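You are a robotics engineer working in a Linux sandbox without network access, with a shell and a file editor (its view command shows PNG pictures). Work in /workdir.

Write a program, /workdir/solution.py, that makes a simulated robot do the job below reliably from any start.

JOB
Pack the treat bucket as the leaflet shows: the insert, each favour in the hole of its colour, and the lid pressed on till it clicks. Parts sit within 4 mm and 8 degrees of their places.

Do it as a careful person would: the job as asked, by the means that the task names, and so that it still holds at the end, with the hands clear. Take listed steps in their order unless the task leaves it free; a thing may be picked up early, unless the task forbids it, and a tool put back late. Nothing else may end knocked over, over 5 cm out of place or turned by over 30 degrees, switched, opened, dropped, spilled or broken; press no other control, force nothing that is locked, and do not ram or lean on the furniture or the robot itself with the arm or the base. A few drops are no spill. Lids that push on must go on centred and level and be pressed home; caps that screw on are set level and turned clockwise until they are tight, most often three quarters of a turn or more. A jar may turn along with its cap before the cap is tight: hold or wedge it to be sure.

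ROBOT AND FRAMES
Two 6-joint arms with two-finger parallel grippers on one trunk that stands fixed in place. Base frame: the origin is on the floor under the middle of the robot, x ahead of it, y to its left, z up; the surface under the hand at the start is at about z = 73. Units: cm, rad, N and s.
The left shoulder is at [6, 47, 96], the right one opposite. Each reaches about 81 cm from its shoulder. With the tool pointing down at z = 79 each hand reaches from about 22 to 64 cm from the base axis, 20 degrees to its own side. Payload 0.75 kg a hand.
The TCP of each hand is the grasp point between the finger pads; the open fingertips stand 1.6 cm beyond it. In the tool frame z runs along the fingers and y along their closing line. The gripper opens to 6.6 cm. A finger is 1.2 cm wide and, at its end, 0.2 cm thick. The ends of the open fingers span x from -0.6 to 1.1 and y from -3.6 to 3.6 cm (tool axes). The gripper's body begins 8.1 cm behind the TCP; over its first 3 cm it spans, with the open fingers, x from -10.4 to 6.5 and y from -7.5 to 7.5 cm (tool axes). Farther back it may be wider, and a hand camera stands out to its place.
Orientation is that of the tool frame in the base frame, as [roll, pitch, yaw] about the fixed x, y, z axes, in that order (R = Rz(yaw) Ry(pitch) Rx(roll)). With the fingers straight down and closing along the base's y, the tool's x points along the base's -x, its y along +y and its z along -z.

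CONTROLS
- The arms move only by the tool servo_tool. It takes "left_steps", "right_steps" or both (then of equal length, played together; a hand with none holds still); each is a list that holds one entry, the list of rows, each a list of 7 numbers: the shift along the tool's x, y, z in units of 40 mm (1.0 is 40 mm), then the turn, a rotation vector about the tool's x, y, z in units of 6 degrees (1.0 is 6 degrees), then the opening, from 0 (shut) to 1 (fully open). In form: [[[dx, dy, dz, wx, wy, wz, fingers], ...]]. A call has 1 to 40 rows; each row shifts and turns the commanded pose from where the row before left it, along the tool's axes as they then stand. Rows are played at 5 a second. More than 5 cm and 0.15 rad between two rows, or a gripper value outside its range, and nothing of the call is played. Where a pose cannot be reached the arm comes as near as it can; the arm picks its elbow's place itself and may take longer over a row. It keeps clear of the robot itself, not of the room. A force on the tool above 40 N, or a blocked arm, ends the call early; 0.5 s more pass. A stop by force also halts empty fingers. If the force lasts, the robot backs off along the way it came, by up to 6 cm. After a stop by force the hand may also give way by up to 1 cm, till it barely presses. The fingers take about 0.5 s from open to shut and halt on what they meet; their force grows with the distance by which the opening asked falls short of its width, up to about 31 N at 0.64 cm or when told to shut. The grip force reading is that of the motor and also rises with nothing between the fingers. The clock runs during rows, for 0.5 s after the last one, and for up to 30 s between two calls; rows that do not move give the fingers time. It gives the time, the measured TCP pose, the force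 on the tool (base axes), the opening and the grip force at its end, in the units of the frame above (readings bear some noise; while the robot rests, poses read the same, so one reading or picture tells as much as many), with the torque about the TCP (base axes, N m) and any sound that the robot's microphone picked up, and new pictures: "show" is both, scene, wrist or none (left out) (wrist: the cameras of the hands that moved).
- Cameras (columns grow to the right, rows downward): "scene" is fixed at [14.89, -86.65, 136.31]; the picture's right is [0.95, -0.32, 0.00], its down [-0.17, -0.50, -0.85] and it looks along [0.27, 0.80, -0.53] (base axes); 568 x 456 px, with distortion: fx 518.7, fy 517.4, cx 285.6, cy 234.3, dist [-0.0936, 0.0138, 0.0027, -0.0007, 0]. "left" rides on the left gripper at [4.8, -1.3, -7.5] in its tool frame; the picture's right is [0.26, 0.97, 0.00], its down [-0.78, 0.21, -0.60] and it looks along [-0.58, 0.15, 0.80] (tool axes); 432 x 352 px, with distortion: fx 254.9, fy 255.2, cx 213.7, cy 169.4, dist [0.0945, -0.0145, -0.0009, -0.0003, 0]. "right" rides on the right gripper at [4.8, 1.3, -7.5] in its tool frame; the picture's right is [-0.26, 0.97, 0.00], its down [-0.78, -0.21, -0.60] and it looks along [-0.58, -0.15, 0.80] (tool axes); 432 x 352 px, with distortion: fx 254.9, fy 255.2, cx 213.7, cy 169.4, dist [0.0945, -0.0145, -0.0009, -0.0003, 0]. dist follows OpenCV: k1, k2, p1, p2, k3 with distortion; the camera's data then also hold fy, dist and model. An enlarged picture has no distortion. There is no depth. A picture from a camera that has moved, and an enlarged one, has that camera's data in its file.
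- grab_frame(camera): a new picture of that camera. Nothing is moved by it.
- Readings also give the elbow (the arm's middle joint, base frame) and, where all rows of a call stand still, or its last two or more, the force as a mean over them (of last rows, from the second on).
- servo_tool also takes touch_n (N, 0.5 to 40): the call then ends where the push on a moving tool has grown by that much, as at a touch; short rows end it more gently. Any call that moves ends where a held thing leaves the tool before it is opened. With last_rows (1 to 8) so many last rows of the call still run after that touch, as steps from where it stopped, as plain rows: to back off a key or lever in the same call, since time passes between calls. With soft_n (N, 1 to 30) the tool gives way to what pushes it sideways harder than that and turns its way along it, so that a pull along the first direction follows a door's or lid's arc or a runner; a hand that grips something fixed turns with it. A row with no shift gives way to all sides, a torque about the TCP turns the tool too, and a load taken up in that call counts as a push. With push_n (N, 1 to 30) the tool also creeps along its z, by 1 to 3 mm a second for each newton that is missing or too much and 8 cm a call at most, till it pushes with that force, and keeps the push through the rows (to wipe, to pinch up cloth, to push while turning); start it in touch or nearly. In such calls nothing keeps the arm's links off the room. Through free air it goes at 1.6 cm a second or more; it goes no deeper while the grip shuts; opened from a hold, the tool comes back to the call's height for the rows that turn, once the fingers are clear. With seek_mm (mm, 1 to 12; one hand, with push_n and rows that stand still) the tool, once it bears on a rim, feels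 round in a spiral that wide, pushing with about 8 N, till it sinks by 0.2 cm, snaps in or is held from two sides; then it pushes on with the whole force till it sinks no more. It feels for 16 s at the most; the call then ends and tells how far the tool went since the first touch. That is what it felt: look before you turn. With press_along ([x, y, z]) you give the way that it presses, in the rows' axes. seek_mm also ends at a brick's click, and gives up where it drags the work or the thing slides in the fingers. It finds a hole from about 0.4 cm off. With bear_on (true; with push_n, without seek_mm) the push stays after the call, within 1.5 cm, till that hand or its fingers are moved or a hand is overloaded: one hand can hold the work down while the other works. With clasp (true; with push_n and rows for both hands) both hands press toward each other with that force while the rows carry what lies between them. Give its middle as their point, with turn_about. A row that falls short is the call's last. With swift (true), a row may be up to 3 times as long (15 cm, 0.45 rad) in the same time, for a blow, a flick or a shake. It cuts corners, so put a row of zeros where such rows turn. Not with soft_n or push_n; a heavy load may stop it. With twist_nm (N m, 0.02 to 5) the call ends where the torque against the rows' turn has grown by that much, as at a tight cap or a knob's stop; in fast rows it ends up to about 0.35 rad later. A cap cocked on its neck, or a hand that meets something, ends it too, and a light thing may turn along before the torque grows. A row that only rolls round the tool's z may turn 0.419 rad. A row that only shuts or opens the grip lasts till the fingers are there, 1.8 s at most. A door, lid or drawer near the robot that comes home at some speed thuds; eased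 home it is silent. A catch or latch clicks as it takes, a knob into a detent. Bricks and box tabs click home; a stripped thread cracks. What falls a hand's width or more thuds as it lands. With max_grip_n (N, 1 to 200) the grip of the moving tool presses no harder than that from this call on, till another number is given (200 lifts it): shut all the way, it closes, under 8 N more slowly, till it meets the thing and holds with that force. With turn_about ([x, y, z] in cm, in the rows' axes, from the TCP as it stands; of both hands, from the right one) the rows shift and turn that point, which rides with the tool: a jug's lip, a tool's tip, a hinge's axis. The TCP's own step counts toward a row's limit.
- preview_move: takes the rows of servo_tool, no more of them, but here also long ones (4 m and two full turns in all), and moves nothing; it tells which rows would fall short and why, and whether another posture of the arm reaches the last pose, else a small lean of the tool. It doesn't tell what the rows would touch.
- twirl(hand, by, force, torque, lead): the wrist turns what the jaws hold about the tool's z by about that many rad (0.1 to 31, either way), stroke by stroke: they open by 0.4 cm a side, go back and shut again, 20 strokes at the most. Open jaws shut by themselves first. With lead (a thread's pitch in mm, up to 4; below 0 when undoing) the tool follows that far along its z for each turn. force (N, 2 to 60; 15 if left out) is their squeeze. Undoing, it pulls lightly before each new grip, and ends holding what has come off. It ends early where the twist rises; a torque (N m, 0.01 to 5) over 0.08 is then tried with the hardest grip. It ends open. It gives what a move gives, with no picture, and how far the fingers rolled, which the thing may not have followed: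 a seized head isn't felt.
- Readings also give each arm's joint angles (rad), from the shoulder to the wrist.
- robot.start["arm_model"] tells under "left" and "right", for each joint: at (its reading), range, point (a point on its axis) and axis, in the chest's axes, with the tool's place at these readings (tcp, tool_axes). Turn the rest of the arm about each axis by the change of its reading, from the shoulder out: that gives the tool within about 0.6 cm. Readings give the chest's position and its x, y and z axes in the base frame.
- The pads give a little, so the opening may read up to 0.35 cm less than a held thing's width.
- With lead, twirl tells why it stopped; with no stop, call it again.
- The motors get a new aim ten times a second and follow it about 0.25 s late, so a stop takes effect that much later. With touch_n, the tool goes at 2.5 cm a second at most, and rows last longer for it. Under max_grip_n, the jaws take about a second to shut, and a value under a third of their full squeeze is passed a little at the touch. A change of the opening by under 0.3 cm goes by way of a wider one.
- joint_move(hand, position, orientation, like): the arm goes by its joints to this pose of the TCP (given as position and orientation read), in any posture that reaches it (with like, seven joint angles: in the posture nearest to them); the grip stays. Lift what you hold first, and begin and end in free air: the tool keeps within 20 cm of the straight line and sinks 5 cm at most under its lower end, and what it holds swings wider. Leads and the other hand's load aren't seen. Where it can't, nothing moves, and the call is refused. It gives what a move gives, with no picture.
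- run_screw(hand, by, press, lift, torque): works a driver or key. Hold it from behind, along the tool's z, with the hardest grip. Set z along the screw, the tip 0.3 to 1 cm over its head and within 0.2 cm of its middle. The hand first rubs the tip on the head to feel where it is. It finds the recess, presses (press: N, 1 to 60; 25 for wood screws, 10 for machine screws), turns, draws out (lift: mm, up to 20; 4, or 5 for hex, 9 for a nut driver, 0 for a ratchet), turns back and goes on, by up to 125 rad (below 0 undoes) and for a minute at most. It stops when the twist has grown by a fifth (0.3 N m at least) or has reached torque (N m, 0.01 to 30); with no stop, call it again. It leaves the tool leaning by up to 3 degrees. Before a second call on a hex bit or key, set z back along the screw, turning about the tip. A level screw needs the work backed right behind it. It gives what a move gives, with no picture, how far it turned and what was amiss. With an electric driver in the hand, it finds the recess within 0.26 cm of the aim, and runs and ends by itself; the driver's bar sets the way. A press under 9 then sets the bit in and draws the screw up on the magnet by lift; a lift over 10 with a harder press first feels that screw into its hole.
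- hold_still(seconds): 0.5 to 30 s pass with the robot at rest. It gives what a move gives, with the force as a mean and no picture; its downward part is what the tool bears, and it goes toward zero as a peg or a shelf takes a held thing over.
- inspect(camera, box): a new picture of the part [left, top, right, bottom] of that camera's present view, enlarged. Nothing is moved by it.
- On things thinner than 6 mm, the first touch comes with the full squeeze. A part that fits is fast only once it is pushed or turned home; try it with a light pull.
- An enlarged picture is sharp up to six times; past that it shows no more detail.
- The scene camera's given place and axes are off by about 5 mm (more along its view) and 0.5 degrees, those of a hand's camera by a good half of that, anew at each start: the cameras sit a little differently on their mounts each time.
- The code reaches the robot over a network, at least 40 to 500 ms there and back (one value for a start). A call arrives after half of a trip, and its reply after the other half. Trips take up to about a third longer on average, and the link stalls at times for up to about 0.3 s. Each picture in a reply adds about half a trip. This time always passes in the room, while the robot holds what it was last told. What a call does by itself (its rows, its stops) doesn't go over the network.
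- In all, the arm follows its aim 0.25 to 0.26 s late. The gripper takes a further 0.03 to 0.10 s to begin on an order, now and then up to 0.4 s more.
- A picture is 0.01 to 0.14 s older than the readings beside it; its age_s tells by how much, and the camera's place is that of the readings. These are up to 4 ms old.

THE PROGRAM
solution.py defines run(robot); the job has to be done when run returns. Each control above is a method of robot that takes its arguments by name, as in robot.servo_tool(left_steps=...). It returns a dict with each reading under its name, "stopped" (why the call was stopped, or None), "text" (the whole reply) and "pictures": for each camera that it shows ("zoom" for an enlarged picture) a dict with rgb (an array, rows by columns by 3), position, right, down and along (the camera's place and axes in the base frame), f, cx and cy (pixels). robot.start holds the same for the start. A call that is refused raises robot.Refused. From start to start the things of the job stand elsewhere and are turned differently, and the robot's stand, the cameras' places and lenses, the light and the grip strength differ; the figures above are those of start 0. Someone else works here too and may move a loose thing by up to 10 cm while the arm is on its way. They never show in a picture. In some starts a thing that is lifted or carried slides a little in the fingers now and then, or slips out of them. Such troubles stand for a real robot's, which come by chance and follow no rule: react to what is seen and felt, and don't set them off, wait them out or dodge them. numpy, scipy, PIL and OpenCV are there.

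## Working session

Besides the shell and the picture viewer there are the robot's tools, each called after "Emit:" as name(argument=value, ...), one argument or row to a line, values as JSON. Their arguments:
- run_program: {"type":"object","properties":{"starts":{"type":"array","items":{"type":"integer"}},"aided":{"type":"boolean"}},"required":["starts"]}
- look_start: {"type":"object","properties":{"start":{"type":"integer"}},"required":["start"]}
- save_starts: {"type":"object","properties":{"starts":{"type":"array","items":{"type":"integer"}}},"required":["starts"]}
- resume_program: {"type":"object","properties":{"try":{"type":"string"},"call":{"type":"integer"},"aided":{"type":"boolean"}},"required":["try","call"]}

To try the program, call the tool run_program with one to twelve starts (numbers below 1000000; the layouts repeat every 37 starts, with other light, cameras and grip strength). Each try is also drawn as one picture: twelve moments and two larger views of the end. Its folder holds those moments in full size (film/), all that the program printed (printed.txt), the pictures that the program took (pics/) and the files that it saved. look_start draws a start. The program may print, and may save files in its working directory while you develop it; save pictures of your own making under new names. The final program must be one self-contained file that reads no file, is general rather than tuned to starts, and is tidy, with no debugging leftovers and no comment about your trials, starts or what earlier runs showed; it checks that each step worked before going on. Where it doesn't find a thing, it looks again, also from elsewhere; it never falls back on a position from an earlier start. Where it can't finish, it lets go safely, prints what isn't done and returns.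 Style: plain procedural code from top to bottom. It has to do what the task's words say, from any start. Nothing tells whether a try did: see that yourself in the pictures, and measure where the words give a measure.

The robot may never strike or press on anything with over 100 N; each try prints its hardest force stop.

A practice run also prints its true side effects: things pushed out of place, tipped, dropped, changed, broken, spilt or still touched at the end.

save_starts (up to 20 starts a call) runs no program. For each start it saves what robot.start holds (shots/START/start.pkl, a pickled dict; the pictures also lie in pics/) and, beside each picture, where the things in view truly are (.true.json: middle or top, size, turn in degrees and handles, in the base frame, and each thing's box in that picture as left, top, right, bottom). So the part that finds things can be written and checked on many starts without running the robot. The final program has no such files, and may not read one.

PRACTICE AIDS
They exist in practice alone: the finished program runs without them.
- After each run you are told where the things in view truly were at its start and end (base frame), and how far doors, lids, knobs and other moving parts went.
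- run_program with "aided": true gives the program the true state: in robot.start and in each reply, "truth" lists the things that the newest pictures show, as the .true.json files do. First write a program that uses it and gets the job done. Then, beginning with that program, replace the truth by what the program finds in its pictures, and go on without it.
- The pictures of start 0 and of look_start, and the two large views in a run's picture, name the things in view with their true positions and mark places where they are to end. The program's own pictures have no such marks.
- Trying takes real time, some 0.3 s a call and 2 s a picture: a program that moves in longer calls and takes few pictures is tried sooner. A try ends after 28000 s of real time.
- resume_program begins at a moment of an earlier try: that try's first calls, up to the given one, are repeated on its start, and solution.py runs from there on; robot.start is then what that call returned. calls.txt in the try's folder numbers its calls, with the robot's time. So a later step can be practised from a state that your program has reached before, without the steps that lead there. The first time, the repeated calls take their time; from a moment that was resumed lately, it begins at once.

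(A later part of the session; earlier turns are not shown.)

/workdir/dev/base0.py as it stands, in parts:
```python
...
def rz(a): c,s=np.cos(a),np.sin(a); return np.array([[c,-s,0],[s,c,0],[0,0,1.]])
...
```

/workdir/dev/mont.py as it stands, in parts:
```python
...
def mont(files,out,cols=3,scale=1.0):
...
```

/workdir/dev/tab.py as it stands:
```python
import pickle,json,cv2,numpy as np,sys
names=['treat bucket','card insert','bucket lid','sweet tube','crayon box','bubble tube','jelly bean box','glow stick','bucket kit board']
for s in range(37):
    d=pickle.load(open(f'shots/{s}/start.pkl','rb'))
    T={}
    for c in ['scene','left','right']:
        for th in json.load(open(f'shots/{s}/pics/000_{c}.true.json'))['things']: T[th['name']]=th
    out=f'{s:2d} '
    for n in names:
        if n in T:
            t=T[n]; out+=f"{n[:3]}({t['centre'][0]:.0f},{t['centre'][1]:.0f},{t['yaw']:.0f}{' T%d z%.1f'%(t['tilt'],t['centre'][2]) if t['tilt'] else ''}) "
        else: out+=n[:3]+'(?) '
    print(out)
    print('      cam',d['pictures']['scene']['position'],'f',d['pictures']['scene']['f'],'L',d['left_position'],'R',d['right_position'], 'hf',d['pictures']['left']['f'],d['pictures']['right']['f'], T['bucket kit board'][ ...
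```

```bash
cd /workdir && cat dev/base0.py dev/fit1.py dev/err2.py dev/mont.py; python dev/tab.py | head -50; cat shots/0/pics/*left*.true.json | head -120
```

```text
import numpy as np, pickle, cv2
from scipy.spatial.transform import Rotation as Rot
np.set_printoptions(precision=2,suppress=True,linewidth=250)
SIDE={'left':-1.0,'right':1.0}
L1,L2,L3,BEND=30.594,30.0,20.0,0.1974
def rz(a): c,s=np.cos(a),np.sin(a); return np.array([[c,-s,0],[s,c,0],[0,0,1.]])
def ry(a): c,s=np.cos(a),np.sin(a); return np.array([[c,0,s],[0,1,0],[-s,0,c]])
def rx(a): c,s=np.cos(a),np.sin(a); return np.array([[1,0,0],[0,c,-s],[0,s,c]])
def shoulder(h): return np.array([6.,-47*SIDE[h],96.])
def fk(h,q):
    s=SIDE[h]; A=rz(s*q[0])
    e=shoulder(h)+A@ry(q[1]+BEND)[:,2]*L1
    F=A@ry(q[1]+q[2]); w=e+F[:,2]*L2
    R=F@rz(s*q[3])@ry(q[4])@rz(s*q[5])
    return w+R[:,2]*L3,R
def ik(h,p,R):
    s=SIDE[h]; w=p-L3*R[:,2]-shoulder(h); d=np.linalg.norm(w)
    if d>L1+L2-0.05: return None
    az=np.arctan2(w[1],w[0]); a=np.arctan2(np.hypot(w[0],w[1]),w[2])
    up=a-np.arccos((L1*L1+d*d-L2*L2)/(2*L1*d)); fo=a+np.arccos((L2*L2+d*d-L1*L1)/(2*L2*d))
    W=(rz(az)@ry(fo)).T@R
    return np.array([s*az,up-BEND,fo-up+BEND,s*np.arctan2(W[1,2],W[0,2]),np.arccos(W[2,2]),s*np.arctan2(W[2,1],-W[2,0])])
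def pose(r,h):
    return np.array(r[h+'_position'],float),Rot.from_euler('xyz',r[h+'_orientation']).as_matrix()
def joints(r,h): return np.delete(np.array(r[h+'_joint angles']),2)
def tool(yaw,tilt=0,roll=0): return rz(yaw)@ry(np.pi-tilt)@rx(roll)
CMD={}; OPEN={'left':1.,'right':1.}; LAST={}
def init(robot):
    for h in SIDE: CMD[h]=pose(robot.start,h)
    LAST['r']=robot.start
def rows_to(h,p,R,step=3.0,turn=0.12,grip=None):
    p0,R0=CMD[h]; v=Rot.from_matrix(R0.T@R).as_rotvec()
    n=int(max(1,np.ceil(np.linalg.norm(p-p0)/step),np.ceil(np.linalg.norm(v)/turn)))
    if grip is not None: OPEN[h]=grip
    rows=[]
    for i in range(n):
        Ri=R0@Rot.from_rotvec(v*i/n).as_matrix()
        rows.append([*(Ri.T@(p-p0)/n/4),*(np.degrees(v)/n/6),OPEN[h]])
    CMD[h]=(np.array(p,float),R)
    return [[float(x) for x in r] for r in rows]
def play(robot,h,rows,**k):
    for i in range(0,len(rows),40):
        r=robot.servo_tool(**{h+'_steps':[rows[i:i+40]]},**k); LAST['r']=r
        if r['stopped']: print('STOP',r['stopped']); break
    return r
def goto(robot,h,p,R,hold=1,**k):
    rows=rows_to(h,np.array(p,float),R,**k)+[[0,0,0,0,0,0,OPEN[h]]]*hold
    return play(robot,h,rows)
def cam_in_tool(h):
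    s=SIDE[h]
    t=np.array([4.8,1.3*s,-7.5]); al=np.array([-0.58,-0.152*s,0.80]); al/=np.linalg.norm(al)
    ri=np.array([-0.258*s,0.966,0]); ri-=al*(ri@al); ri/=np.linalg.norm(ri)
    return t,np.stack([ri,np.cross(al,ri),al],1)
def rawproj(h,p,R,X):
    t,C=cam_in_tool(h); c=((X-p)@R-t)@C
    x=c[...,:2]/c[...,2:]; r2=(x**2).sum(-1,keepdims=True)
    return x*(1+0.0945*r2-0.0145*r2*r2)*255+[213.7,169.4]
def box_around(uv,m=15):
    lo=uv.min(0)-m; hi=uv.max(0)+m
    return [int(max(0,lo[0])),int(max(0,lo[1])),int(min(432,hi[0])),int(min(352,hi[1]))]
def circle(c,r,n=24):
    a=np.linspace(0,2*np.pi,n,endpoint=False); return np.array(c)+r*np.stack([np.cos(a),np.sin(a),0*a],1)
import sys; sys.path.insert(0,'dev')
from base0 import *
from scipy.optimize import least_squares
from scipy.ndimage import map_coordinates, gaussian_filter
HUE={'blue':(215,20,0.42),'red':(0,10,0.45),'green':(112,25,0.35),'purple':(268,25,0.3),'yellow':(50,10,0.35)}
def mask(rgb,c):
    hsv=cv2.cvtColor(rgb.astype(np.float32)/255,cv2.COLOR_RGB2HSV)
    h,w,s=HUE[c]
    return (abs((hsv[...,0]-h+180)%360-180)<w)&(hsv[...,1]>s)&(hsv[...,2]>0.15)
ORDER=['blue','red','green','purple','yellow']
def ringpts(g,i,n=48):
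    rad,ang,a,b,rc=g[i]
    if ORDER[i] in('blue','red'):
        t=np.linspace(-1,1,n//4)
        P=np.r_[np.c_[a+0*t,t*(b-rc)],np.c_[-a+0*t,t*(b-rc)],np.c_[t*(a-rc),b+0*t],np.c_[t*(a-rc),-b+0*t]]
        N=np.repeat([[1,0],[-1,0],[0,1],[0,-1]],n//4,0)*1.
    else:
        t=np.linspace(0,2*np.pi,n,endpoint=False); N=np.c_[np.cos(t),np.sin(t)]; P=N*a
    A=rz(ang)
    return np.c_[P+[rad,0],0*P[:,0]]@A.T,np.c_[N,0*P[:,0]]@A.T
def proj(pic,x,X):
    c=X@Rot.from_rotvec(x[:3]).as_matrix().T+x[3:]
    return c[:,:2]/c[:,2:]*pic['f']+[pic['cx'],pic['cy']]
G=np.array([[4.6,0,1.35,2.3,0.45],[4.6,1.2566,1.6,1.6,0.45],[4.6,2.513,1.3,0,0],[4.6,3.77,1.6,0,0],[4.6,5.027,1.95,0,0]])
def edges(pic,x,P,N,score,w):
    u=proj(pic,x,P); v=proj(pic,x,P+0.01*np.cross([0,0,1],N))-u; n=np.c_[v[:,1],-v[:,0]]; n/=np.linalg.norm(n,axis=1)[:,None]
    n*=np.sign(((proj(pic,x,P+0.01*N)-u)*n).sum(1))[:,None]
    s=np.arange(-w,w+.01,0.5); S=u[:,None]+s[None,:,None]*n[:,None]
    val=map_coordinates(score,[S[...,1],S[...,0]],order=1,mode='nearest')
    d=(val[:,:-2]-val[:,2:]); k=d.argmax(1).clip(1,d.shape[1]-2); i=np.arange(len(k))
    a,b,c=d[i,k-1],d[i,k],d[i,k+1]; off=(0.5*(a-c)/np.minimum(a-2*b+c,-1e-6)).clip(-1,1)
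    ok=(b>0.4*np.percentile(b,75))&(b>3)&(u[:,0]>3)&(u[:,1]>3)&(u[:,0]<score.shape[1]-4)&(u[:,1]<score.shape[0]-4)
    return u+(s[k+1]+0.5*off)[:,None]*n,n,ok
def chroma(rgb,c):
    f=rgb.astype(np.float32); R,Gr,B=f[...,0],f[...,1],f[...,2]
    return gaussian_filter({'blue':B-R,'red':R-Gr,'green':Gr-B,'purple':B-Gr,'yellow':R-B}[c],0.7)
def initial(pic,T):
    C=np.stack([pic['right'],pic['down'],pic['along']],1)
    c=np.array(T['centre']); c[2]=79.5
    pts=[];obj=[]
    for i,col in enumerate(ORDER):
        m=mask(pic['rgb'],col).astype(np.uint8)
        cs,hi=cv2.findContours(m,cv2.RETR_CCOMP,cv2.CHAIN_APPROX_NONE)
        best=[(cv2.contourArea(k),k) for k,h in zip(cs,hi[0] if hi is not None else []) if h[3]>=0 and cv2.contourArea(k)>200]
        if best:
            k=max(best,key=lambda b:b[0])[1]; M=cv2.moments(k); pts.append([M['m10']/M['m00'],M['m01']/M['m00']]); obj.append(rz(G[i,1])@[G[i,0],0,0])
    if len(pts)<2: return None
    pts=np.array(pts);obj=np.array(obj); bb=None
    for yaw in np.arange(0,6.28,1.0):
        x0=np.r_[Rot.from_matrix(C.T@rz(yaw)).as_rotvec(),C.T@(c-pic['position'])]
        f=lambda x:np.r_[(proj(pic,x,obj)-pts).ravel(),30*(C@Rot.from_rotvec(x[:3]).as_matrix())[:2,2],0.2*(x[3:]-x0[3:])]
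        r=least_squares(f,x0,loss='soft_l1')
        if bb is None or r.cost<bb.cost: bb=r
    return bb.x
if __name__=='__main__':
    data=[]
    for run in sys.argv[1:]:
        L=pickle.load(open(f'runs/{run}/log.pkl','rb'))
        for e in L['log']:
            e['run']=run; e['T']=L['truth']['card insert']; e['x']=initial(e['pic'],e['T'])
            if e['x'] is not None:
                e['sc']=[chroma(e['pic']['rgb'],c) for c in ORDER]; data.append(e)
    print(len(data))
    def model(G): 
        o=[ringpts(G,i) for i in range(5)]; return o
    for it,w in enumerate([10,6,4,3,3,3]):
        M=model(G); PP=np.vstack([m[0] for m in M])
        for e in data:
            o=[edges(e['pic'],e['x'],*M[i],e['sc'][i],w) for i in range(5)]
            e['u'],e['n'],e['ok']=[np.concatenate([a[k] for a in o]) for k in range(3)]
            r=least_squares(lambda x:((proj(e['pic'],x,PP)-e['u'])*e['n']).sum(1)[e['ok']],e['x'],loss='cauchy',f_scale=w/6)
            e['x']=r.x; e['in']=(abs(r.fun)<0.7).sum(); e['rms']=np.median(abs(r.fun))
        good=[e for e in data if e['in']>np.percentile([e['in'] for e in data],40)]
        def f(g):
            GG=G.copy(); GG[:,:4]=g.reshape(5,4); P=np.vstack([m[0] for m in model(GG)])
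            return np.concatenate([((proj(e['pic'],e['x'],P)-e['u'])*e['n']).sum(1)[e['ok']] for e in good]+[1e-2*(g-G[:,:4].ravel())])
        G[:,:4]=least_squares(f,G[:,:4].ravel(),loss='cauchy',f_scale=w/6).x.reshape(5,4)
        print(it,np.median([e['in'] for e in data]),np.median([e['rms'] for e in data]))
    np.set_printoptions(precision=3); print(G, np.degrees(G[:,1]))
    for e in data: del e['sc']
    pickle.dump((G,data),open('out/fit1.pkl','wb'))
    # mean rectified picture
    acc=[]
    g=np.mgrid[-8:8:800j,-8:8:800j]; X=np.c_[g[1].ravel(),-g[0].ravel(),0*g[0].ravel()]
    for e in good[::2]:
        u=proj(e['pic'],e['x'],X).astype(np.float32).reshape(800,800,2)
        acc.append(cv2.remap(e['pic']['rgb'],u,None,cv2.INTER_CUBIC))
    m=np.median(acc,0).astype(np.uint8); cv2.imwrite('out/rect.png',m[...,::-1])
import sys; sys.path.insert(0,'dev')
from base0 import *
from scipy.optimize import least_squares
G,data=pickle.load(open('out/fit1b.pkl','rb'))
k=4.6/4.567
def frames(h,q):
    s=SIDE[h]; A=rz(s*q[0]); S=shoulder(h)
    e=S+A@ry(q[1]+BEND)[:,2]*L1
    F=A@ry(q[1]+q[2]); w=e+F[:,2]*L2
    F4=F@rz(s*q[3]); F5=F4@ry(q[4]); R=F5@rz(s*q[5])
    return [S,S,e,w,w,w],[s*A[:,2],A[:,1],A[:,1],s*F[:,2],F4[:,1],s*R[:,2]],w+R[:,2]*L3,R
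def torque(h,q):
    P,A,p,R=frames(h,q)
    masses=[(0.8,(P[1]+P[2]*2)/3,1),(0.75,(P[2]+P[3])/2,2),(0.75,P[3]+R[:,2]*8-R[:,0]*0.7,5)]
    t=np.zeros(6)
    for m,c,last in masses:
        for j in range(last+1): t[j]+=A[j]@np.cross((c-P[j])/100,[0,0,-9.81*m])
    return t
def qexact(e):
    return ik(e['h'],*pose(e['r'],e['h']))
def model(e,x,use):
    h=e['h']; q=e['q']; tq=e['tq']
    dq=x[0:6]+x[6:12]*tq*use['comp']+x[12:18]*e['sg']*use['back']
    p,R=fk(h,q+dq)
    Rb=Rot.from_rotvec(x[28:31]*use['base']).as_matrix()
    p=shoulder(h)+Rb@(p-shoulder(h))+x[31:34]*use['base']; R=Rb@R
    t,C=e['mount']; t=t+x[18:21]; C=C@Rot.from_rotvec(x[21:24]).as_matrix()
    cp=p+R@t; CR=R@C
    Ro=rz(np.radians(e['T']['yaw']+90)+x[27]); po=np.array(e['T']['centre'])+x[24:27]
    Rco=Rot.from_rotvec(e['x'][:3]).as_matrix()
    return np.r_[(cp+CR@e['x'][3:]*k-po),np.degrees(Rot.from_matrix(CR@Rco@Ro.T).as_rotvec())*0.5]
sig=np.r_[[0.05]*6,[0.05]*6,[0.02]*6,[0.3]*3,[0.006]*3,0.03,0.03,1,0.006,[0.02]*3,[0.5]*3]
if __name__=='__main__':
  for use in [dict(comp=0,back=0,base=0),dict(comp=1,back=0,base=0),dict(comp=1,back=1,base=0),dict(comp=1,back=0,base=1)]:
   print(use)
   for run in ['006_start5','006_start42','006_start9']:
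    for h in ['left','right']:
      D=[e for e in data if e['run']==run and e['h']==h]
      m=(np.mean([e['mount'][0] for e in D],0),Rot.from_matrix([e['mount'][1] for e in D]).mean().as_matrix())
      prev=None
      for e in D:
          e['q']=qexact(e); e['tq']=torque(h,e['q']); e['mount']=m; e['sg']=np.sign(e['q']-prev) if prev is not None else np.zeros(6); prev=e['q']
      r=least_squares(lambda x:np.r_[np.concatenate([model(e,x,use) for e in D])/0.05,x/sig],np.zeros(34),loss='soft_l1')
      res=np.array([model(e,r.x,use) for e in D]); x=r.x
      print(run,h,'rms',res.std(0),'off',np.degrees(x[:6]),'comp',np.degrees(x[6:12]) if use['comp'] else '', 'back',np.degrees(x[12:18]) if use['back'] else '','mount',x[18:21],np.degrees(x[21:24]),'z %.2f'%x[26], (np.degrees(x[28:31]),x[31:34]) if use['base'] else '')
import sys,cv2,numpy as np
def mont(files,out,cols=3,scale=1.0):
    ims=[cv2.imread(f) if isinstance(f,str) else f for f in files]
    h=max(i.shape[0] for i in ims); w=max(i.shape[1] for i in ims)
    P=[]
    for i,f in zip(ims,files):
        p=np.zeros((h,w,3),np.uint8); p[:i.shape[0],:i.shape[1]]=i
        if isinstance(f,str): cv2.putText(p,f.split('/')[-1][:-4],(3,12),0,0.4,(255,255,0),1)
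        P.append(p)
    while len(P)%cols: P.append(P[0]*0)
    m=np.vstack([np.hstack(P[k:k+cols]) for k in range(0,len(P),cols)])
    if scale!=1: m=cv2.resize(m,None,fx=scale,fy=scale,interpolation=cv2.INTER_AREA if scale<1 else cv2.INTER_CUBIC)
    cv2.imwrite(out,m)
if __name__=='__main__':
    mont(sys.argv[4:],sys.argv[1],int(sys.argv[2]),float(sys.argv[3]))
 0 tre(38,-14,-103) car(39,13,176) buc(43,-37,103) swe(44,27,-140) cra(59,14,-108) bub(52,3,-91) jel(52,8,-91) glo(52,20,-91) buc(49,-12,-91) 
      cam [ 14.89 -86.65 136.31] f 518.7 L [31.61, 72.78, 106.57] R [32.79, -12.96, 101.11] hf 254.9 254.9 [73.0, 73.9]
 1 tre(39,-12,-86) car(37,12,-1) buc(42,-36,-87) swe(58,23,11) cra(58,29,-8) bub(51,3,-87) jel(51,9,-87) glo(50,20,-87) buc(49,-12,-87) 
      cam [ 13.24 -88.3  125.95] f 525.2 L [36.66, 20.01, 104.48] R [27.82, -7.49, 105.87] hf 254.9 254.9 [73.0, 73.9]
 2 tre(43,-19,-90) car(39,3,-65) buc(39,-41,110) swe(53,31,-178 T90 z74.5) cra(62,24,-62) bub(54,-4,-90) jel(54,2,-90) glo(54,14,-90) buc(51,-19,-90) 
      cam [ -1.13 -84.56 130.74] f 515.5 L [32.56, 13.72, 101.02] R [26.84, -10.55, 107.47] hf 254.9 254.9 [73.0, 73.9]
 3 tre(44,-9,-90) car(37,12,-173) buc(41,-34,178) swe(44,30,78) cra(63,18,-142) bub(54,6,-90) jel(54,12,-90) glo(54,23,-90) buc(52,-9,-90) 
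      cam [ -0.13 -76.23 124.94] f 517.1 L [37.28, 18.75, 100.98] R [34.59, -6.9, 100.85] hf 254.9 254.9 [73.0, 73.9]
 4 tre(46,-20,106) car(36,2,-90) buc(46,-45,-57) swe(46,19,133) cra(46,5,-60) bub(53,-2,-88) jel(53,4,-88) glo(52,16,-88) buc(51,-17,-88) 
      cam [  21.28 -101.53  127.24] f 543.4 L [34.5, 69.39, 104.34] R [35.1, -22.72, 105.52] hf 254.9 254.9 [73.0, 73.9]
 5 tre(39,-14,-90) car(34,7,-65) buc(34,-36,16) swe(59,22,-80) cra(31,20,-12) bub(50,1,-90) jel(50,7,-90) glo(50,18,-90) buc(47,-14,-90) 
      cam [  4.28 -88.49 129.62] f 535.6 L [26.55, 11.35, 107.62] R [26.69, -10.97, 108.77] hf 254.9 254.9 [73.0, 73.9]
 6 tre(44,-20,-90) car(40,2,-65) buc(40,-47,0) swe(63,10,-102) cra(46,20,63) bub(54,-4,-90) jel(54,2,-90) glo(54,13,-90) buc(52,-20,-90) 
      cam [-15.17  48.05 110.5 ] f 573.0 L [31.71, 15.64, 106.91] R [37.41, -18.45, 101.03] hf 254.9 254.9 [73.0, 73.9]
 7 tre(39,-18,179) car(33,10,60) buc(38,-38,-90) swe(49,-4,-46) cra(58,23,-75) bub(50,1,-90) jel(50,7,-90) glo(50,18,-90) buc(47,-14,-90) 
      cam [ 12.56  68.68 123.77] f 522.1 L [31.94, 15.17, 106.17] R [27.19, -9.58, 105.99] hf 254.9 254.9 [73.0, 73.9]
 8 tre(35,-15,-18) car(32,17,160) buc(43,-40,-175) swe(59,35,-7 T90 z74.5) cra(57,11,-114) bub(50,1,-90) jel(50,7,-90) glo(50,18,-90) buc(47,-14,-90) 
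      cam [-55.42 134.11 143.43] f 573.0 L [33.1, 12.14, 101.04] R [33.49, -10.98, 101.04] hf 254.9 254.9 [73.0, 73.9]
 9 tre(40,-16,96) car(36,5,45) buc(45,-40,6) swe(44,29,-128) cra(58,21,36) bub(52,2,-89) jel(52,8,-89) glo(52,19,-89) buc(50,-13,-89) 
      cam [ -7.7  -84.3  126.25] f 571.7 L [32.93, 12.69, 101.05] R [32.37, -13.92, 101.07] hf 254.9 254.9 [73.0, 73.9]
10 tre(40,-25,175) car(33,3,-145) buc(37,-49,-102) swe(42,20,60) cra(56,12,138) bub(50,-3,-88) jel(49,3,-88) glo(49,14,-88) buc(48,-18,-88) 
      cam [-17.67  46.05 127.63] f 573.0 L [33.05, 12.51, 101.1] R [31.4, -16.13, 110.81] hf 254.9 254.9 [73.0, 73.9]
11 tre(41,-13,-88) car(35,10,144) buc(41,-43,30) swe(59,13,85) cra(54,-5,44) bub(51,2,-88) jel(51,8,-88) glo(51,20,-88) buc(49,-13,-88) 
      cam [ 13.25  67.47 108.83] f 573.0 L [37.67, 17.99, 100.96] R [26.58, -11.27, 107.47] hf 254.9 254.9 [73.0, 73.9]
12 tre(38,-13,92) car(36,9,138) buc(42,-43,92) swe(41,24,58) cra(59,27,106) bub(53,2,-91) jel(53,8,-91) glo(53,19,-91) buc(50,-13,-91) 
      cam [ 10.78 -95.67 122.1 ] f 533.5 L [30.89, 17.22, 109.61] R [34.01, -9.2, 100.97] hf 254.9 254.9 [73.0, 73.9]
13 tre(48,-17,-172) car(38,4,176) buc(44,-43,-96) swe(65,17,-177) cra(40,18,-152) bub(55,0,-95) jel(55,6,-95) glo(56,18,-95) buc(51,-15,-95) 
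      cam [ -51.75 -138.34  157.1 ] f 573.0 L [31.54, 16.02, 103.82] R [27.26, -9.54, 108.04] hf 254.9 254.9 [73.0, 73.9]
14 tre(43,-23,88) car(37,-2,67) buc(45,-46,94) swe(61,21,-24) cra(50,31,0 T90 z74.8) bub(54,-4,-90) jel(54,2,-90) glo(54,13,-90) buc(52,-20,-90) 
      cam [  7.88 -91.71 134.46] f 533.6 L [33.78, 70.39, 105.79] R [32.68, -13.34, 101.13] hf 254.9 254.9 [73.0, 73.9]
15 tre(36,-17,-166) car(34,7,-65) buc(39,-41,8) swe(55,36,-2 T90 z74.4) cra(35,21,66) bub(50,1,-90) jel(50,7,-90) glo(50,18,-90) buc(47,-14,-90) 
      cam [ -27.73 -112.32  143.77] f 573.0 L [26.98, 10.27, 107.38] R [26.14, -12.31, 107.93] hf 254.9 254.9 [73.0, 73.9]
16 tre(37,-18,-83) car(36,4,4) buc(37,-40,170) swe(37,23,-127) cra(58,24,145) bub(50,1,-90) jel(50,7,-90) glo(50,18,-90) buc(47,-14,-90) 
      cam [  7.08 -92.42 122.25] f 525.2 L [31.53, 15.94, 109.56] R [33.97, -9.38, 101.0] hf 254.9 254.9 [73.0, 73.9]
17 tre(38,-4,159) car(36,20,-7) buc(36,-27,-90) swe(48,35,79) cra(42,37,-12) bub(54,12,-90) jel(54,18,-90) glo(54,30,-90) buc(51,-3,-90) 
      cam [ 18.42 -79.1  124.54] f 497.0 L [38.12, 37.52, 109.75] R [28.67, -3.45, 106.81] hf 254.9 254.9 [73.0, 73.9]
18 tre(40,-14,-90) car(35,8,-65) buc(36,-40,-5) swe(60,10,-95) cra(57,21,-135) bub(50,1,-90) jel(50,7,-90) glo(50,19,-90) buc(48,-14,-90) 
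      cam [ 14.27 -91.76 124.01] f 495.3 L [25.87, 12.97, 110.29] R [33.05, -12.2, 100.96] hf 254.9 254.9 [73.0, 73.9]
19 tre(48,-12,-91) car(43,13,-123) buc(47,-45,-179) swe(65,19,173) cra(48,28,70) bub(59,3,-91) jel(59,9,-91) glo(60,21,-91) buc(56,-12,-91) 
      cam [ 11.   100.95 143.25] f 573.0 L [30.77, 17.39, 109.89] R [34.03, -9.0, 100.96] hf 254.9 254.9 [73.0, 73.9]
20 tre(42,-12,-89) car(33,14,-94) buc(36,-42,179) swe(44,3,-73) cra(45,28,37) bub(52,3,-89) jel(52,9,-89) glo(52,21,-89) buc(50,-12,-89) 
      cam [  7.81  71.7  115.3 ] f 545.8 L [36.48, 20.24, 101.0] R [34.52, -7.13, 100.87] hf 254.9 254.9 [73.0, 73.9]
21 tre(41,-24,3) car(28,12,67) buc(30,-47,-74) swe(52,8,-165) cra(52,14,-69) bub(45,-7,-88) jel(44,-1,-88) glo(44,10,-88) buc(43,-22,-88) 
      cam [ -5.   -90.27 130.25] f 522.0 L [34.45, 7.47, 100.95] R [44.15, -32.55, 103.62] hf 254.9 254.9 [73.0, 73.9]
22 tre(41,-12,-89) car(35,7,160) buc(38,-43,89) swe(46,24,91) cra(46,29,76) bub(51,3,-89) jel(51,9,-89) glo(51,21,-89) buc(49,-12,-89) 
      cam [-19.29  69.22 230.58] f 573.0 L [30.81, 17.42, 111.76] R [34.42, -7.82, 100.87] hf 254.9 254.9 [73.0, 73.9]
23 tre(49,-10,-69) car(40,12,-99) buc(41,-39,-170) swe(51,34,-56) cra(42,29,-62) bub(56,6,-90) jel(56,12,-90) glo(56,24,-90) buc(54,-9,-90) 
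      cam [  7.81 -88.81 124.07] f 516.6 L [37.24, 27.74, 107.82] R [27.49, -8.69, 106.86] hf 254.9 254.9 [73.0, 73.9]
24 tre(42,-13,-90) car(35,15,76) buc(44,-37,-63) swe(48,22,-56) cra(58,23,-170) bub(52,3,-90) jel(52,8,-90) glo(52,20,-90) buc(50,-13,-90) 
      cam [ -24.92 -109.81  144.62] f 573.0 L [30.33, 73.87, 105.59] R [33.84, -9.78, 100.9] hf 254.9 254.9 [73.0, 73.9]
{"time_s": 0.0, "things": [{"name": "treat bucket", "centre": [38.1, -13.7, 81.1], "size": [17.4, 17.4, 14.4], "yaw": -103.0, "tilt": 0, "foot_top_z": [73.9, 88.3]}, {"name": "card insert", "centre": [38.7, 13.1, 79.9], "size": [14.8, 14.8, 12.0], "yaw": 176.0, "tilt": 0, "foot_top_z": [73.9, 85.9]}, {"name": "bubble tube", "centre": [51.7, 2.7, 79.8], "size": [2.2, 2.2, 11.4], "yaw": -91.0, "tilt": 0, "foot_top_z": [74.1, 85.5]}, {"name": "sweet tube", "centre": [43.9, 27.4, 79.3], "size": [2.9, 2.9, 10.8], "yaw": -140.0, "tilt": 0, "foot_top_z": [73.9, 84.7]}, {"name": "crayon box", "centre": [59.3, 13.8, 79.1], "size": [3.6, 1.7, 10.4], "yaw": -108.0, "tilt": 0, "foot_top_z": [73.9, 84.3]}, {"name": "jelly bean box", "centre": [51.8, 8.5, 79.5], "size": [2.2, 2.2, 10.8], "yaw": -91.0, "tilt": 0, "foot_top_z": [74.1, 84.9]}, {"name": "glow stick", "centre": [52.0, 20.1, 80.0], "size": [1.6, 1.6, 11.8], "yaw": -91.0, "tilt": 0, "foot_top_z": [74.1, 85.9]}, {"name": "bucket lid", "centre": [43.1, -36.6, 75.8], "size": [18.2, 18.2, 3.7], "yaw": 103.0, "tilt": 0, "foot_top_z": [73.9, 77.6]}, {"name": "bucket kit board", "centre": [49.0, -12.5, 73.4], "size": [86.0, 58.0, 0.9], "yaw": -91.0, "tilt": 0, "foot_top_z": [73.0, 73.9]}, {"name": "winding peg", "centre": [46.5, 62.2, 76.1], "size": [1.8, 1.8, 5.7], "yaw": -90.0, "tilt": 0, "foot_top_z": [73.3, 79.0]}, {"name": "winding peg", "centre": [46.5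, 57.8, 76.1], "size": [1.8, 1.8, 5.7], "yaw": -90.0, "tilt": 0, "foot_top_z": [73.3, 79.0], "box": [68, 87, 92, 101]}, {"name": "leaflet", "centre": [67.3, -12.8, 87.2], "size": [42.0, 19.3, 26.5], "yaw": -91.0, "tilt": 0, "foot_top_z": [73.9, 100.4]}, {"name": "favour holder", "centre": [51.9, 14.6, 74.5], "size": [28.7, 7.0, 1.2], "yaw": -91.0, "tilt": 0, "foot_top_z": [73.9, 75.1]}]}Exception ignored on flushing sys.stdout:
BrokenPipeError: [Errno 32] Broken pipe
```

View /workdir/start0/pics/000_scene.png

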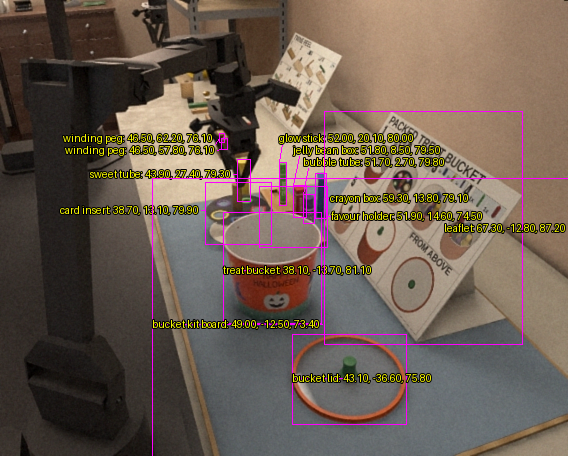

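```bash
cd /workdir && python - <<'E'
import pickle,sys,cv2,numpy as np
sys.path.insert(0,'dev')
from mont import mont
g=pickle.load(open('out/geo.pkl','rb'))
print(type(g), len(g))
L=g if isinstance(g,list) else g[0]
if isinstance(g,dict): print(g.keys())
else:
    print([type(x) for x in g][:5])
E
ls runs; ls runs/007*/ | head; python dev/tab.py 2>/dev/null| grep -v cam | tail -13
```

```text
<class 'dict'> 4
003_start11
004_start11
005_start11
006_start42
006_start5
006_start9
007_start11
008_start5
calls.txt
film
film.png
log.pkl
pics
printed.txt
solution.py
24 tre(42,-13,-90) car(35,15,76) buc(44,-37,-63) swe(48,22,-56) cra(58,23,-170) bub(52,3,-90) jel(52,8,-90) glo(52,20,-90) buc(50,-13,-90) 
25 tre(46,-24,-126) car(40,2,-65) buc(41,-49,80) swe(37,15,-165) cra(42,20,-55) bub(54,-4,-90) jel(54,2,-90) glo(54,13,-90) buc(52,-20,-90) 
26 tre(43,-10,-5) car(37,18,12) buc(46,-34,-41) swe(63,30,133) cra(65,19,126) bub(55,10,-91) jel(56,15,-91) glo(56,27,-91) buc(53,-6,-91) 
27 tre(33,-4,99) car(34,20,-165) buc(40,-30,77) swe(42,46,179 T90 z74.4) cra(50,45,4 T90 z73.8) bub(50,11,-90) jel(50,17,-90) glo(50,28,-90) buc(47,-4,-90) 
28 tre(34,-13,-82) car(35,23,-116) buc(44,-43,89) swe(31,2,-139) cra(37,4,165) bub(51,2,-89) jel(51,8,-89) glo(51,19,-89) buc(49,-14,-89) 
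29 tre(45,-9,-113) car(38,18,-65) buc(38,-32,176) swe(40,32,-117) cra(59,26,48) bub(53,12,-90) jel(53,18,-90) glo(54,29,-90) buc(51,-3,-90) 
30 tre(40,-22,-88) car(35,-1,-63) buc(43,-46,-64) swe(34,13,159) cra(39,15,-79) bub(50,-7,-88) jel(50,-1,-88) glo(50,11,-88) buc(48,-22,-88) 
31 tre(42,-14,-11) car(38,16,126) buc(43,-46,-16) swe(36,1,-85) cra(59,29,-117) bub(54,1,-90) jel(54,7,-90) glo(54,19,-90) buc(52,-14,-90) 
32 tre(35,-15,-5) car(33,3,0) buc(41,-40,89) swe(42,22,54) cra(55,20,-58) bub(50,1,-90) jel(50,7,-90) glo(50,18,-90) buc(47,-14,-90) 
33 tre(28,-18,86) car(29,14,172) buc(34,-43,-106) swe(51,25,95) cra(51,18,-71) bub(44,1,-90) jel(44,7,-90) glo(44,18,-90) buc(42,-14,-90) 
34 tre(39,-7,-80) car(35,20,37) buc(34,-28,178) swe(46,34,-115) cra(56,26,71) bub(51,11,-90) jel(51,17,-90) glo(51,29,-90) buc(48,-4,-90) 
35 tre(42,-12,-93) car(35,16,-93) buc(37,-42,-84) swe(61,27,-47) cra(43,27,-13) bub(53,3,-93) jel(53,8,-93) glo(54,20,-93) buc(50,-12,-93) 
36 tre(47,-11,-89) car(41,10,180) buc(49,-41,-18) swe(61,-3,-94) cra(41,23,-150) bub(58,4,-89) jel(58,10,-89) glo(58,21,-89) buc(55,-11,-89) Traceback (most recent call last):
  File "<stdin>", line 6, in <module>
KeyError: 0
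```

```bash
cd /workdir && python - <<'E'
import pickle,sys,cv2,numpy as np
sys.path.insert(0,'dev')
from mont import mont
g=pickle.load(open('out/geo.pkl','rb'))
print(g.keys())
for k,v in g.items():
    print(k,type(v), len(v) if hasattr(v,'__len__') else '')
L=g['log']
print(L[0].keys())
print([ (i,e.get('tag')) for i,e in enumerate(L)])
E
cat dev/exp2.py
```

```text
dict_keys(['log', 'truth', 'start', 'fr'])
log <class 'list'> 50
truth <class 'dict'> 10
start <class 'dict'> 24
fr <class 'list'> 36
dict_keys(['h', 'tag', 'r', 'pic', 'T', 'x', 'q', 'tq', 'sg', 'mount', 'tool', 'cam'])
[(0, 'insert'), (1, 'insert'), (2, 'insert'), (3, 'insert'), (4, 'insert'), (5, 'insert'), (6, 'insert'), (7, 'insert'), (8, 'insert'), (9, 'sweet tube'), (10, 'sweet tube'), (11, 'sweet tube'), (12, 'glow stick'), (13, 'glow stick'), (14, 'glow stick'), (15, 'jelly bean box'), (16, 'jelly bean box'), (17, 'jelly bean box'), (18, 'bubble tube'), (19, 'bubble tube'), (20, 'bubble tube'), (21, 'crayon box'), (22, 'crayon box'), (23, 'crayon box'), (24, 'scene'), (25, 'fingers'), (26, 'scene'), (27, 'fingers'), (28, 'scene'), (29, 'fingers'), (30, 'scene'), (31, 'fingers'), (32, 'insert'), (33, 'insert'), (34, 'insert'), (35, 'insert'), (36, 'insert'), (37, 'insert'), (38, 'insert'), (39, 'insert'), (40, 'insert'), (41, 'treat bucket'), (42, 'treat bucket'), (43, 'treat bucket'), (44, 'bucket lid'), (45, 'knob'), (46, 'bucket lid'), (47, 'knob'), (48, 'bucket lid'), (49, 'knob')]
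def aim(h,c,rng,dist=(24,36),tilt=(-0.1,0.7),roll=1.8,zmin=95,xmax=48,azs=0.5,v=(-0.35,0)):
    for _ in range(5000):
        az=np.arctan2(*(c-shoulder(h))[[1,0]])
        R=rz(az+rng.uniform(-azs,azs))@ry(np.pi-rng.uniform(*tilt))@rz(rng.uniform(-roll,roll))
        t,C=cam_in_tool(h)
        d=np.array([rng.uniform(-0.05,0.05),rng.uniform(*v),1]); d*=rng.uniform(*dist)/np.linalg.norm(d)
        p=c-R@(C@d+t)
        q=ik(h,p,R)
        if q is None or p[2]<zmin or p[0]<16 or p[0]>xmax or q[2]<0.55 or not 0.4<q[4]<2.0 or abs(q[5])>2.6: continue
        return p,R
    return None
def run(robot):
    init(robot); rng=np.random.default_rng(2)
    T={t['name']:t for t in robot.start['truth']}
    log=[]; fr=[]
    def shot(h,tag,pts,m=20):
        r=LAST['r']; pm,Rm=pose(r,h)
        box=box_around(rawproj(h,pm,Rm,pts),m) if pts is not None else [0,0,432,352]
        z=robot.inspect(camera=h,box=box)
        log.append(dict(h=h,tag=tag,r={k:v for k,v in r.items() if k!='pictures'},pic=z['pictures']['zoom']))
    c=np.array(T['card insert']['centre']); c[2]=79.5
    ring=circle(c,7.4)
    for h,o in (('left','right'),('right','left')):
        s=shoulder(o); goto(robot,o,[30,s[1]*0.9,108],tool(0))
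        for n in range(9):
            goto(robot,h,*aim(h,c,rng),hold=2); shot(h,'insert',ring,25)
        names=['sweet tube','glow stick','jelly bean box','bubble tube','crayon box'] if h=='left' else ['treat bucket','bucket lid']
        for nm in names:
            cc=np.array(T[nm]['centre']); sz=np.array(T[nm]['size'])
            pts=np.vstack([circle(cc+[0,0,sz[2]/2*k],sz[0]/2) for k in(-1,1)])
            for k in range(3):
                a=aim(h,cc,rng,dist=(20,30),tilt=(0.2,0.5),roll=0.2,zmin=91,xmax=52,azs=1.2,v=(-0.2,0.1)) if h=='left' else aim(h,cc,rng,dist=(32,45),tilt=(0,0.3*k+0.05),roll=0.3,zmin=97,azs=1.0,v=(-0.4,-0.1))
                if a is None: continue
                goto(robot,h,CMD[h][0]*[1,1,0]+[0,0,max(CMD[h][0][2],97)],CMD[h][1],hold=0)
                goto(robot,h,*a,hold=2); shot(h,nm,pts,14)
                if nm=='bucket lid': shot(h,'knob',np.vstack([circle(cc+[0,0,2*k],2) for k in(-1,1)]),18)
        if h=='left':
            goto(robot,h,[36,22,104],tool(0),hold=2)
            for yaw,g in [(0.355,1),(0.355+np.pi/2,1),(0.355+np.pi/2,0.4),(0.355+np.pi/2,0)]:
                goto(robot,h,[30,22,100],tool(yaw),hold=4,grip=g)
                pm,Rm=pose(LAST['r'],h); S=robot.start['pictures']['scene']
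                def sp(X):
                    d=X-S['position']; return np.c_[d@S['right'],d@S['down']]/(d@S['along'])[:,None]*S['f']+[S['cx'],S['cy']]
                uv=sp(np.vstack([circle(pm+[0,0,z],11) for z in(-2,22)])); lo=uv.min(0); hi=uv.max(0)
                z=robot.inspect(camera='scene',box=[int(max(0,lo[0])),int(max(0,lo[1])),int(min(568,hi[0])),int(min(456,hi[1]))])
                log.append(dict(h=h,tag='scene',r={k:v for k,v in LAST['r'].items() if k!='pictures'},pic=z['pictures']['zoom']))
                shot(h,'fingers',None)
            goto(robot,h,[30,22,104],tool(0),grip=1)
    h='right'
    for p,tl in [([30,-25,100],0),([36,-15,100],0),([42,-8,100],0.15),([46,0,98],0.6)]:
        az=np.arctan2(p[1]+47,p[0]-6); R=tool(az,tl); goto(robot,h,p,R,hold=2); q0=ik(h,np.array(p,float),R)
        for amp in [0.04,-0.04,0.04,0.044,0.048,0.0,-0.004,-0.008,-0.012]:
            q=q0+amp*np.array([1,1,-1,1,1,1]); r=goto(robot,h,*fk(h,q),hold=0,step=1.0)
            q1=ik(h,*pose(r,h)); r=play(robot,h,[[0,0,0,0,0,0,1]]); q2=ik(h,*pose(r,h))
            fr.append((q,amp,q1,q2))
    pickle.dump(dict(log=log,truth=T,start=robot.start,fr=fr),open('log.pkl','wb'))
```

```bash
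cd /workdir && python - <<'E'
import pickle,sys,cv2,numpy as np
sys.path.insert(0,'dev')
from mont import mont
g=pickle.load(open('out/geo.pkl','rb'))
L=g['log']
mont([L[i]['pic']['rgb'][...,::-1].copy() for i in [0,3,9,12,15,18,21,25,31,41,42,44,45,46,47,33]],'out/m.png',4,0.9)
E
```

```text
(no output)
```

View /workdir/out/m.png

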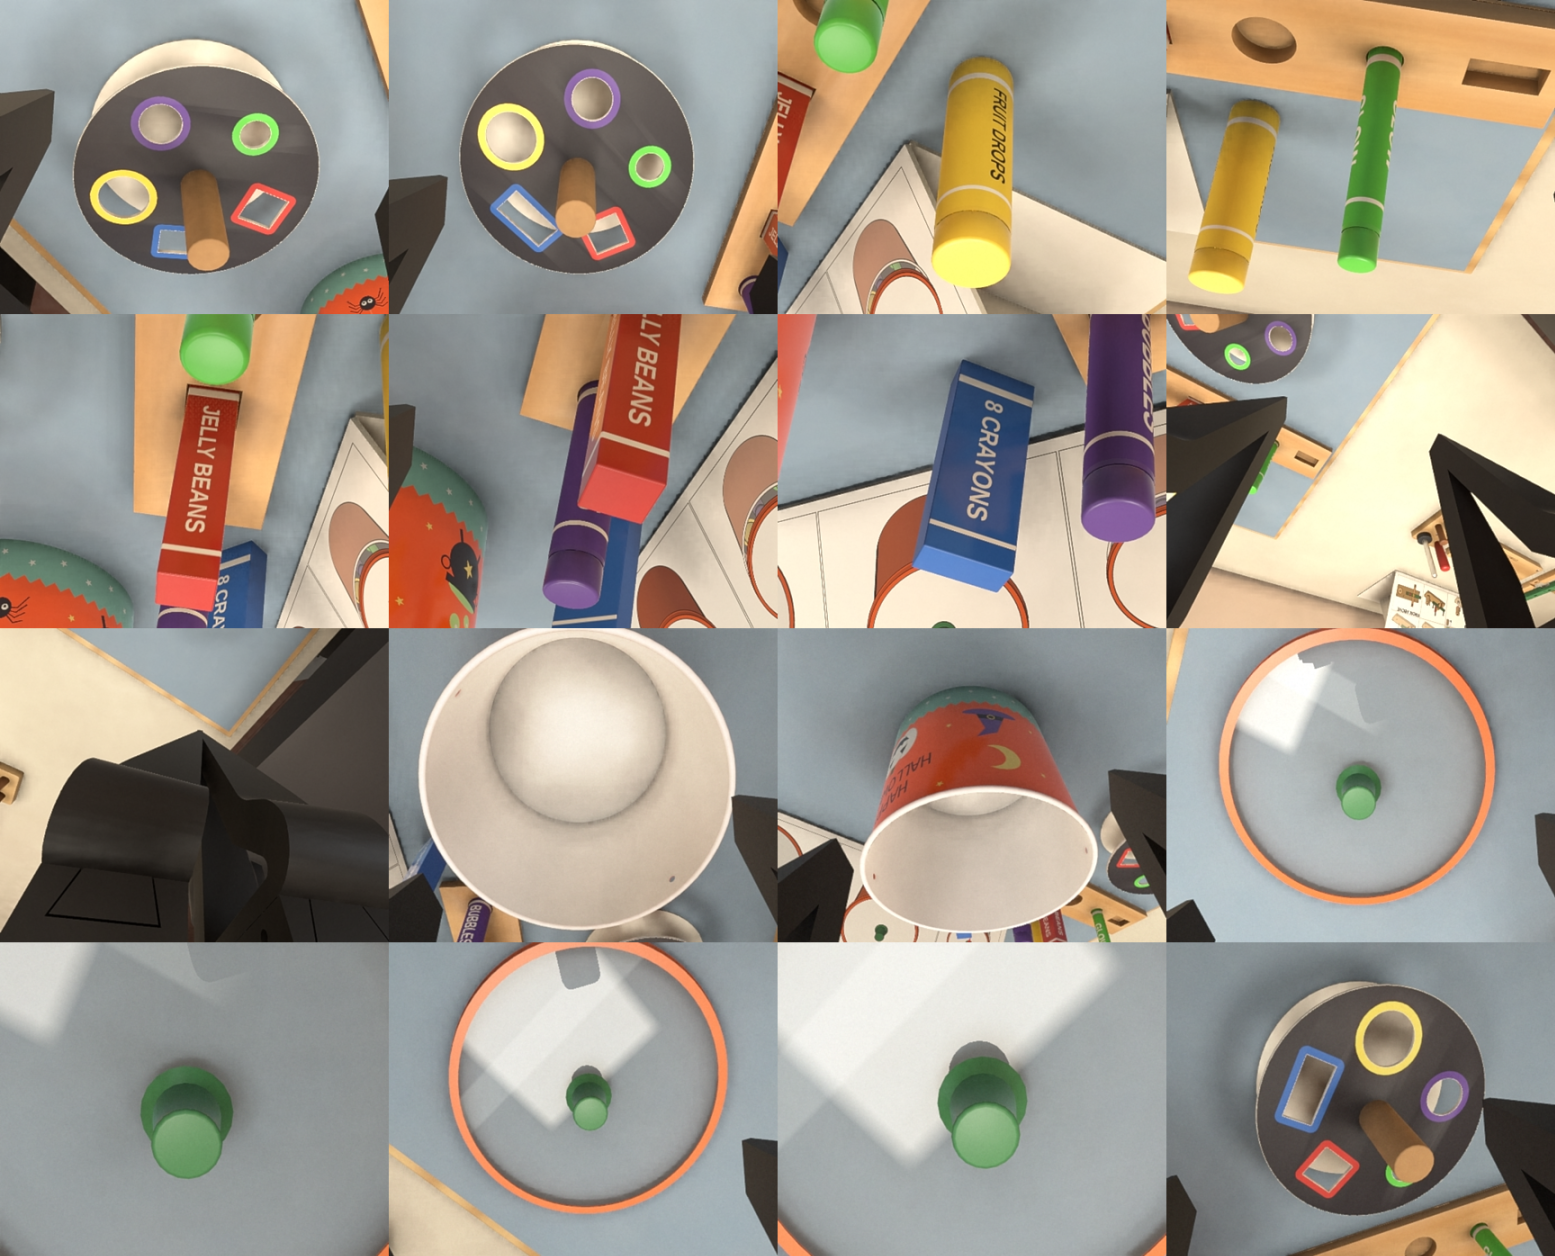

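```bash
cd /workdir && python - <<'E'
import pickle,sys,cv2,json,glob,numpy as np
sys.path.insert(0,'dev')
from base0 import *
from mont import mont
g=pickle.load(open('out/geo.pkl','rb'))
L=g['log']; e=L[41]
print({k:(v.shape if hasattr(v,'shape') else v) for k,v in e['pic'].items() if k!='rgb'}); print(e['cam'], e['pic']['right'].tolist() if hasattr(e['pic']['right'],'tolist') else e['pic']['right'])
print(g['truth']['bucket lid'],g['truth']['treat bucket'])
print(g['start']['arm_model']['right']['range'], list(g['start'].keys()))
print({k:v for k,v in g['start']['pictures']['left'].items() if k!='rgb'})
o=[]
for s in range(37):
    T={t['name']:t for t in json.load(open(glob.glob(f'shots/{s}/pics/*scene*.true.json')[0]))['things']}
    b=T['bucket kit board']; R=rz(np.radians(b['yaw']+90))
    o.append(np.r_[[*(R.T@(np.array(T[n]['centre'])-b['centre']))[:2],T[n]['yaw']-b['yaw']] if n in T else [np.nan]*3 for n in ['favour holder']][0] if False else np.concatenate([[*(R.T@(np.array(T[n]['centre'])-b['centre']))[:2],T[n]['yaw']-b['yaw']] if n in T else [np.nan]*3 for n in ['favour holder','leaflet']]+[b['size'],b['foot_top_z']]))
o=np.array(o); print(np.nanmin(o,0),np.nanmax(o,0))
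E
```

```text
  File "<stdin>", line 15
    o.append(np.r_[[*(R.T@(np.array(T[n]['centre'])-b['centre']))[:2],T[n]['yaw']-b['yaw']] if n in T else [np.nan]*3 for n in ['favour holder']][0] if False else np.concatenate([[*(R.T@(np.array(T[n]['centre'])-b['centre']))[:2],T[n]['yaw']-b['yaw']] if n in T else [np.nan]*3 for n in ['favour holder','leaflet']]+[b['size'],b['foot_top_z']]))
             ^^^^^^^^^^^^^^^^^^^^^^^^^^^^^^^^^^^^^^^^^^^^^^^^^^^^^^^^^^^^^^^^^^^^^^^^^^^^^^^^^^^^^^^^^^^^^^^^^^^^^^^^^^^^^^^^^^^^^^^^^^^^^^^^^^^^^^^^^^^^^^^^^^^^^^^^^^^^^^^^^^^^^^^^^^^^^^^^^^^^^^^^^^^^^^^^^^^^^^^^^^^^^^^^^^^^^^^^^^^^^^^^^^^^^^^^^^^^^^^^^^^^^^^^^^^^^^^^^^^^^^^^^^^^^^^^^^^^^^^^^^^^^^^^^^^^^^^^^^^^^^^^^^^^^^^^^^^^^^^^^^^^^^^^^^^
SyntaxError: invalid syntax. Perhaps you forgot a comma?
```

```bash
cd /workdir && python - <<'E'
import pickle,sys,cv2,json,glob,numpy as np
sys.path.insert(0,'dev')
from base0 import *
from mont import mont
g=pickle.load(open('out/geo.pkl','rb'))
L=g['log']; e=L[41]
print({k:v for k,v in e['pic'].items() if k!='rgb'}); print(e['cam'])
print(g['truth']['bucket lid'],g['truth']['treat bucket'])
print(g['start']['arm_model']['right']['range'], list(g['start'].keys()))
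print({k:v for k,v in g['start']['pictures']['left'].items() if k!='rgb'})
o=[]
for s in range(37):
    T={t['name']:t for t in json.load(open(glob.glob(f'shots/{s}/pics/*scene*.true.json')[0]))['things']}
    b=T['bucket kit board']; R=rz(np.radians(b['yaw']+90))
    o.append(np.concatenate([[*(R.T@(np.array(T[n]['centre'])-b['centre']))[:2],T[n]['yaw']-b['yaw']] if n in T else [np.nan]*3 for n in ['favour holder','leaflet']]+[b['size'],b['foot_top_z']]))
o=np.array(o); print(np.nanmin(o,0),np.nanmax(o,0))
E
```

```text
{'position': array([ 41.46, -23.28, 113.39]), 'right': array([-1.  , -0.05,  0.  ]), 'down': array([-0.03,  0.79,  0.61]), 'along': array([-0.03,  0.61, -0.8 ]), 'f': 516.3, 'cx': 226.9, 'cy': 329.9, 'age_s': 0.048}
(array([ 40.9 , -23.76, 113.07]), array([[-1.  ,  0.03, -0.02],
       [ 0.01,  0.8 ,  0.6 ],
       [ 0.03,  0.6 , -0.8 ]]))
{'name': 'bucket lid', 'centre': [41.1, -43.4, 75.8], 'size': [18.2, 18.2, 3.7], 'yaw': 30.0, 'tilt': 0, 'foot_top_z': [73.9, 77.6]} {'name': 'treat bucket', 'centre': [41.2, -13.4, 81.1], 'size': [17.4, 17.4, 14.4], 'yaw': -88.0, 'tilt': 0, 'foot_top_z': [73.9, 88.3]}
[[-3.05433, 3.05433], [-1.81514, 1.22173], [0.0, 0.0], [0.03491, 3.10669], [-3.05433, 3.05433], [-1.8326, 2.19911], [-3.05433, 3.05433]] ['stopped', 'text', 'time', 'left_position', 'left_orientation', 'left_wrist_force', 'left_torque', 'left_grip_width', 'left_gripper_force', 'left_joint angles', 'left_elbow', 'right_position', 'right_orientation', 'right_wrist_force', 'right_torque', 'right_grip_width', 'right_gripper_force', 'right_joint angles', 'right_elbow', 'chest position', 'chest axes', 'truth', 'pictures', 'arm_model']
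{'position': array([ 32.95,  16.65, 108.48]), 'right': array([-0.25,  0.97,  0.01]), 'down': array([0.78, 0.2 , 0.59]), 'along': array([ 0.57,  0.16, -0.81]), 'f': 254.9, 'cx': 213.7, 'cy': 169.4, 'fy': 255.2, 'dist': array([ 0.09, -0.01, -0.  , -0.  ,  0.  ]), 'model': 'radial', 'age_s': 0.026}
[ 2.37 27.1   0.   18.3  -0.2   0.   86.   58.    0.9  73.   73.9 ] [ 2.7  27.22  0.   18.41  0.16  0.   86.   58.    0.9  73.   73.9 ]
```

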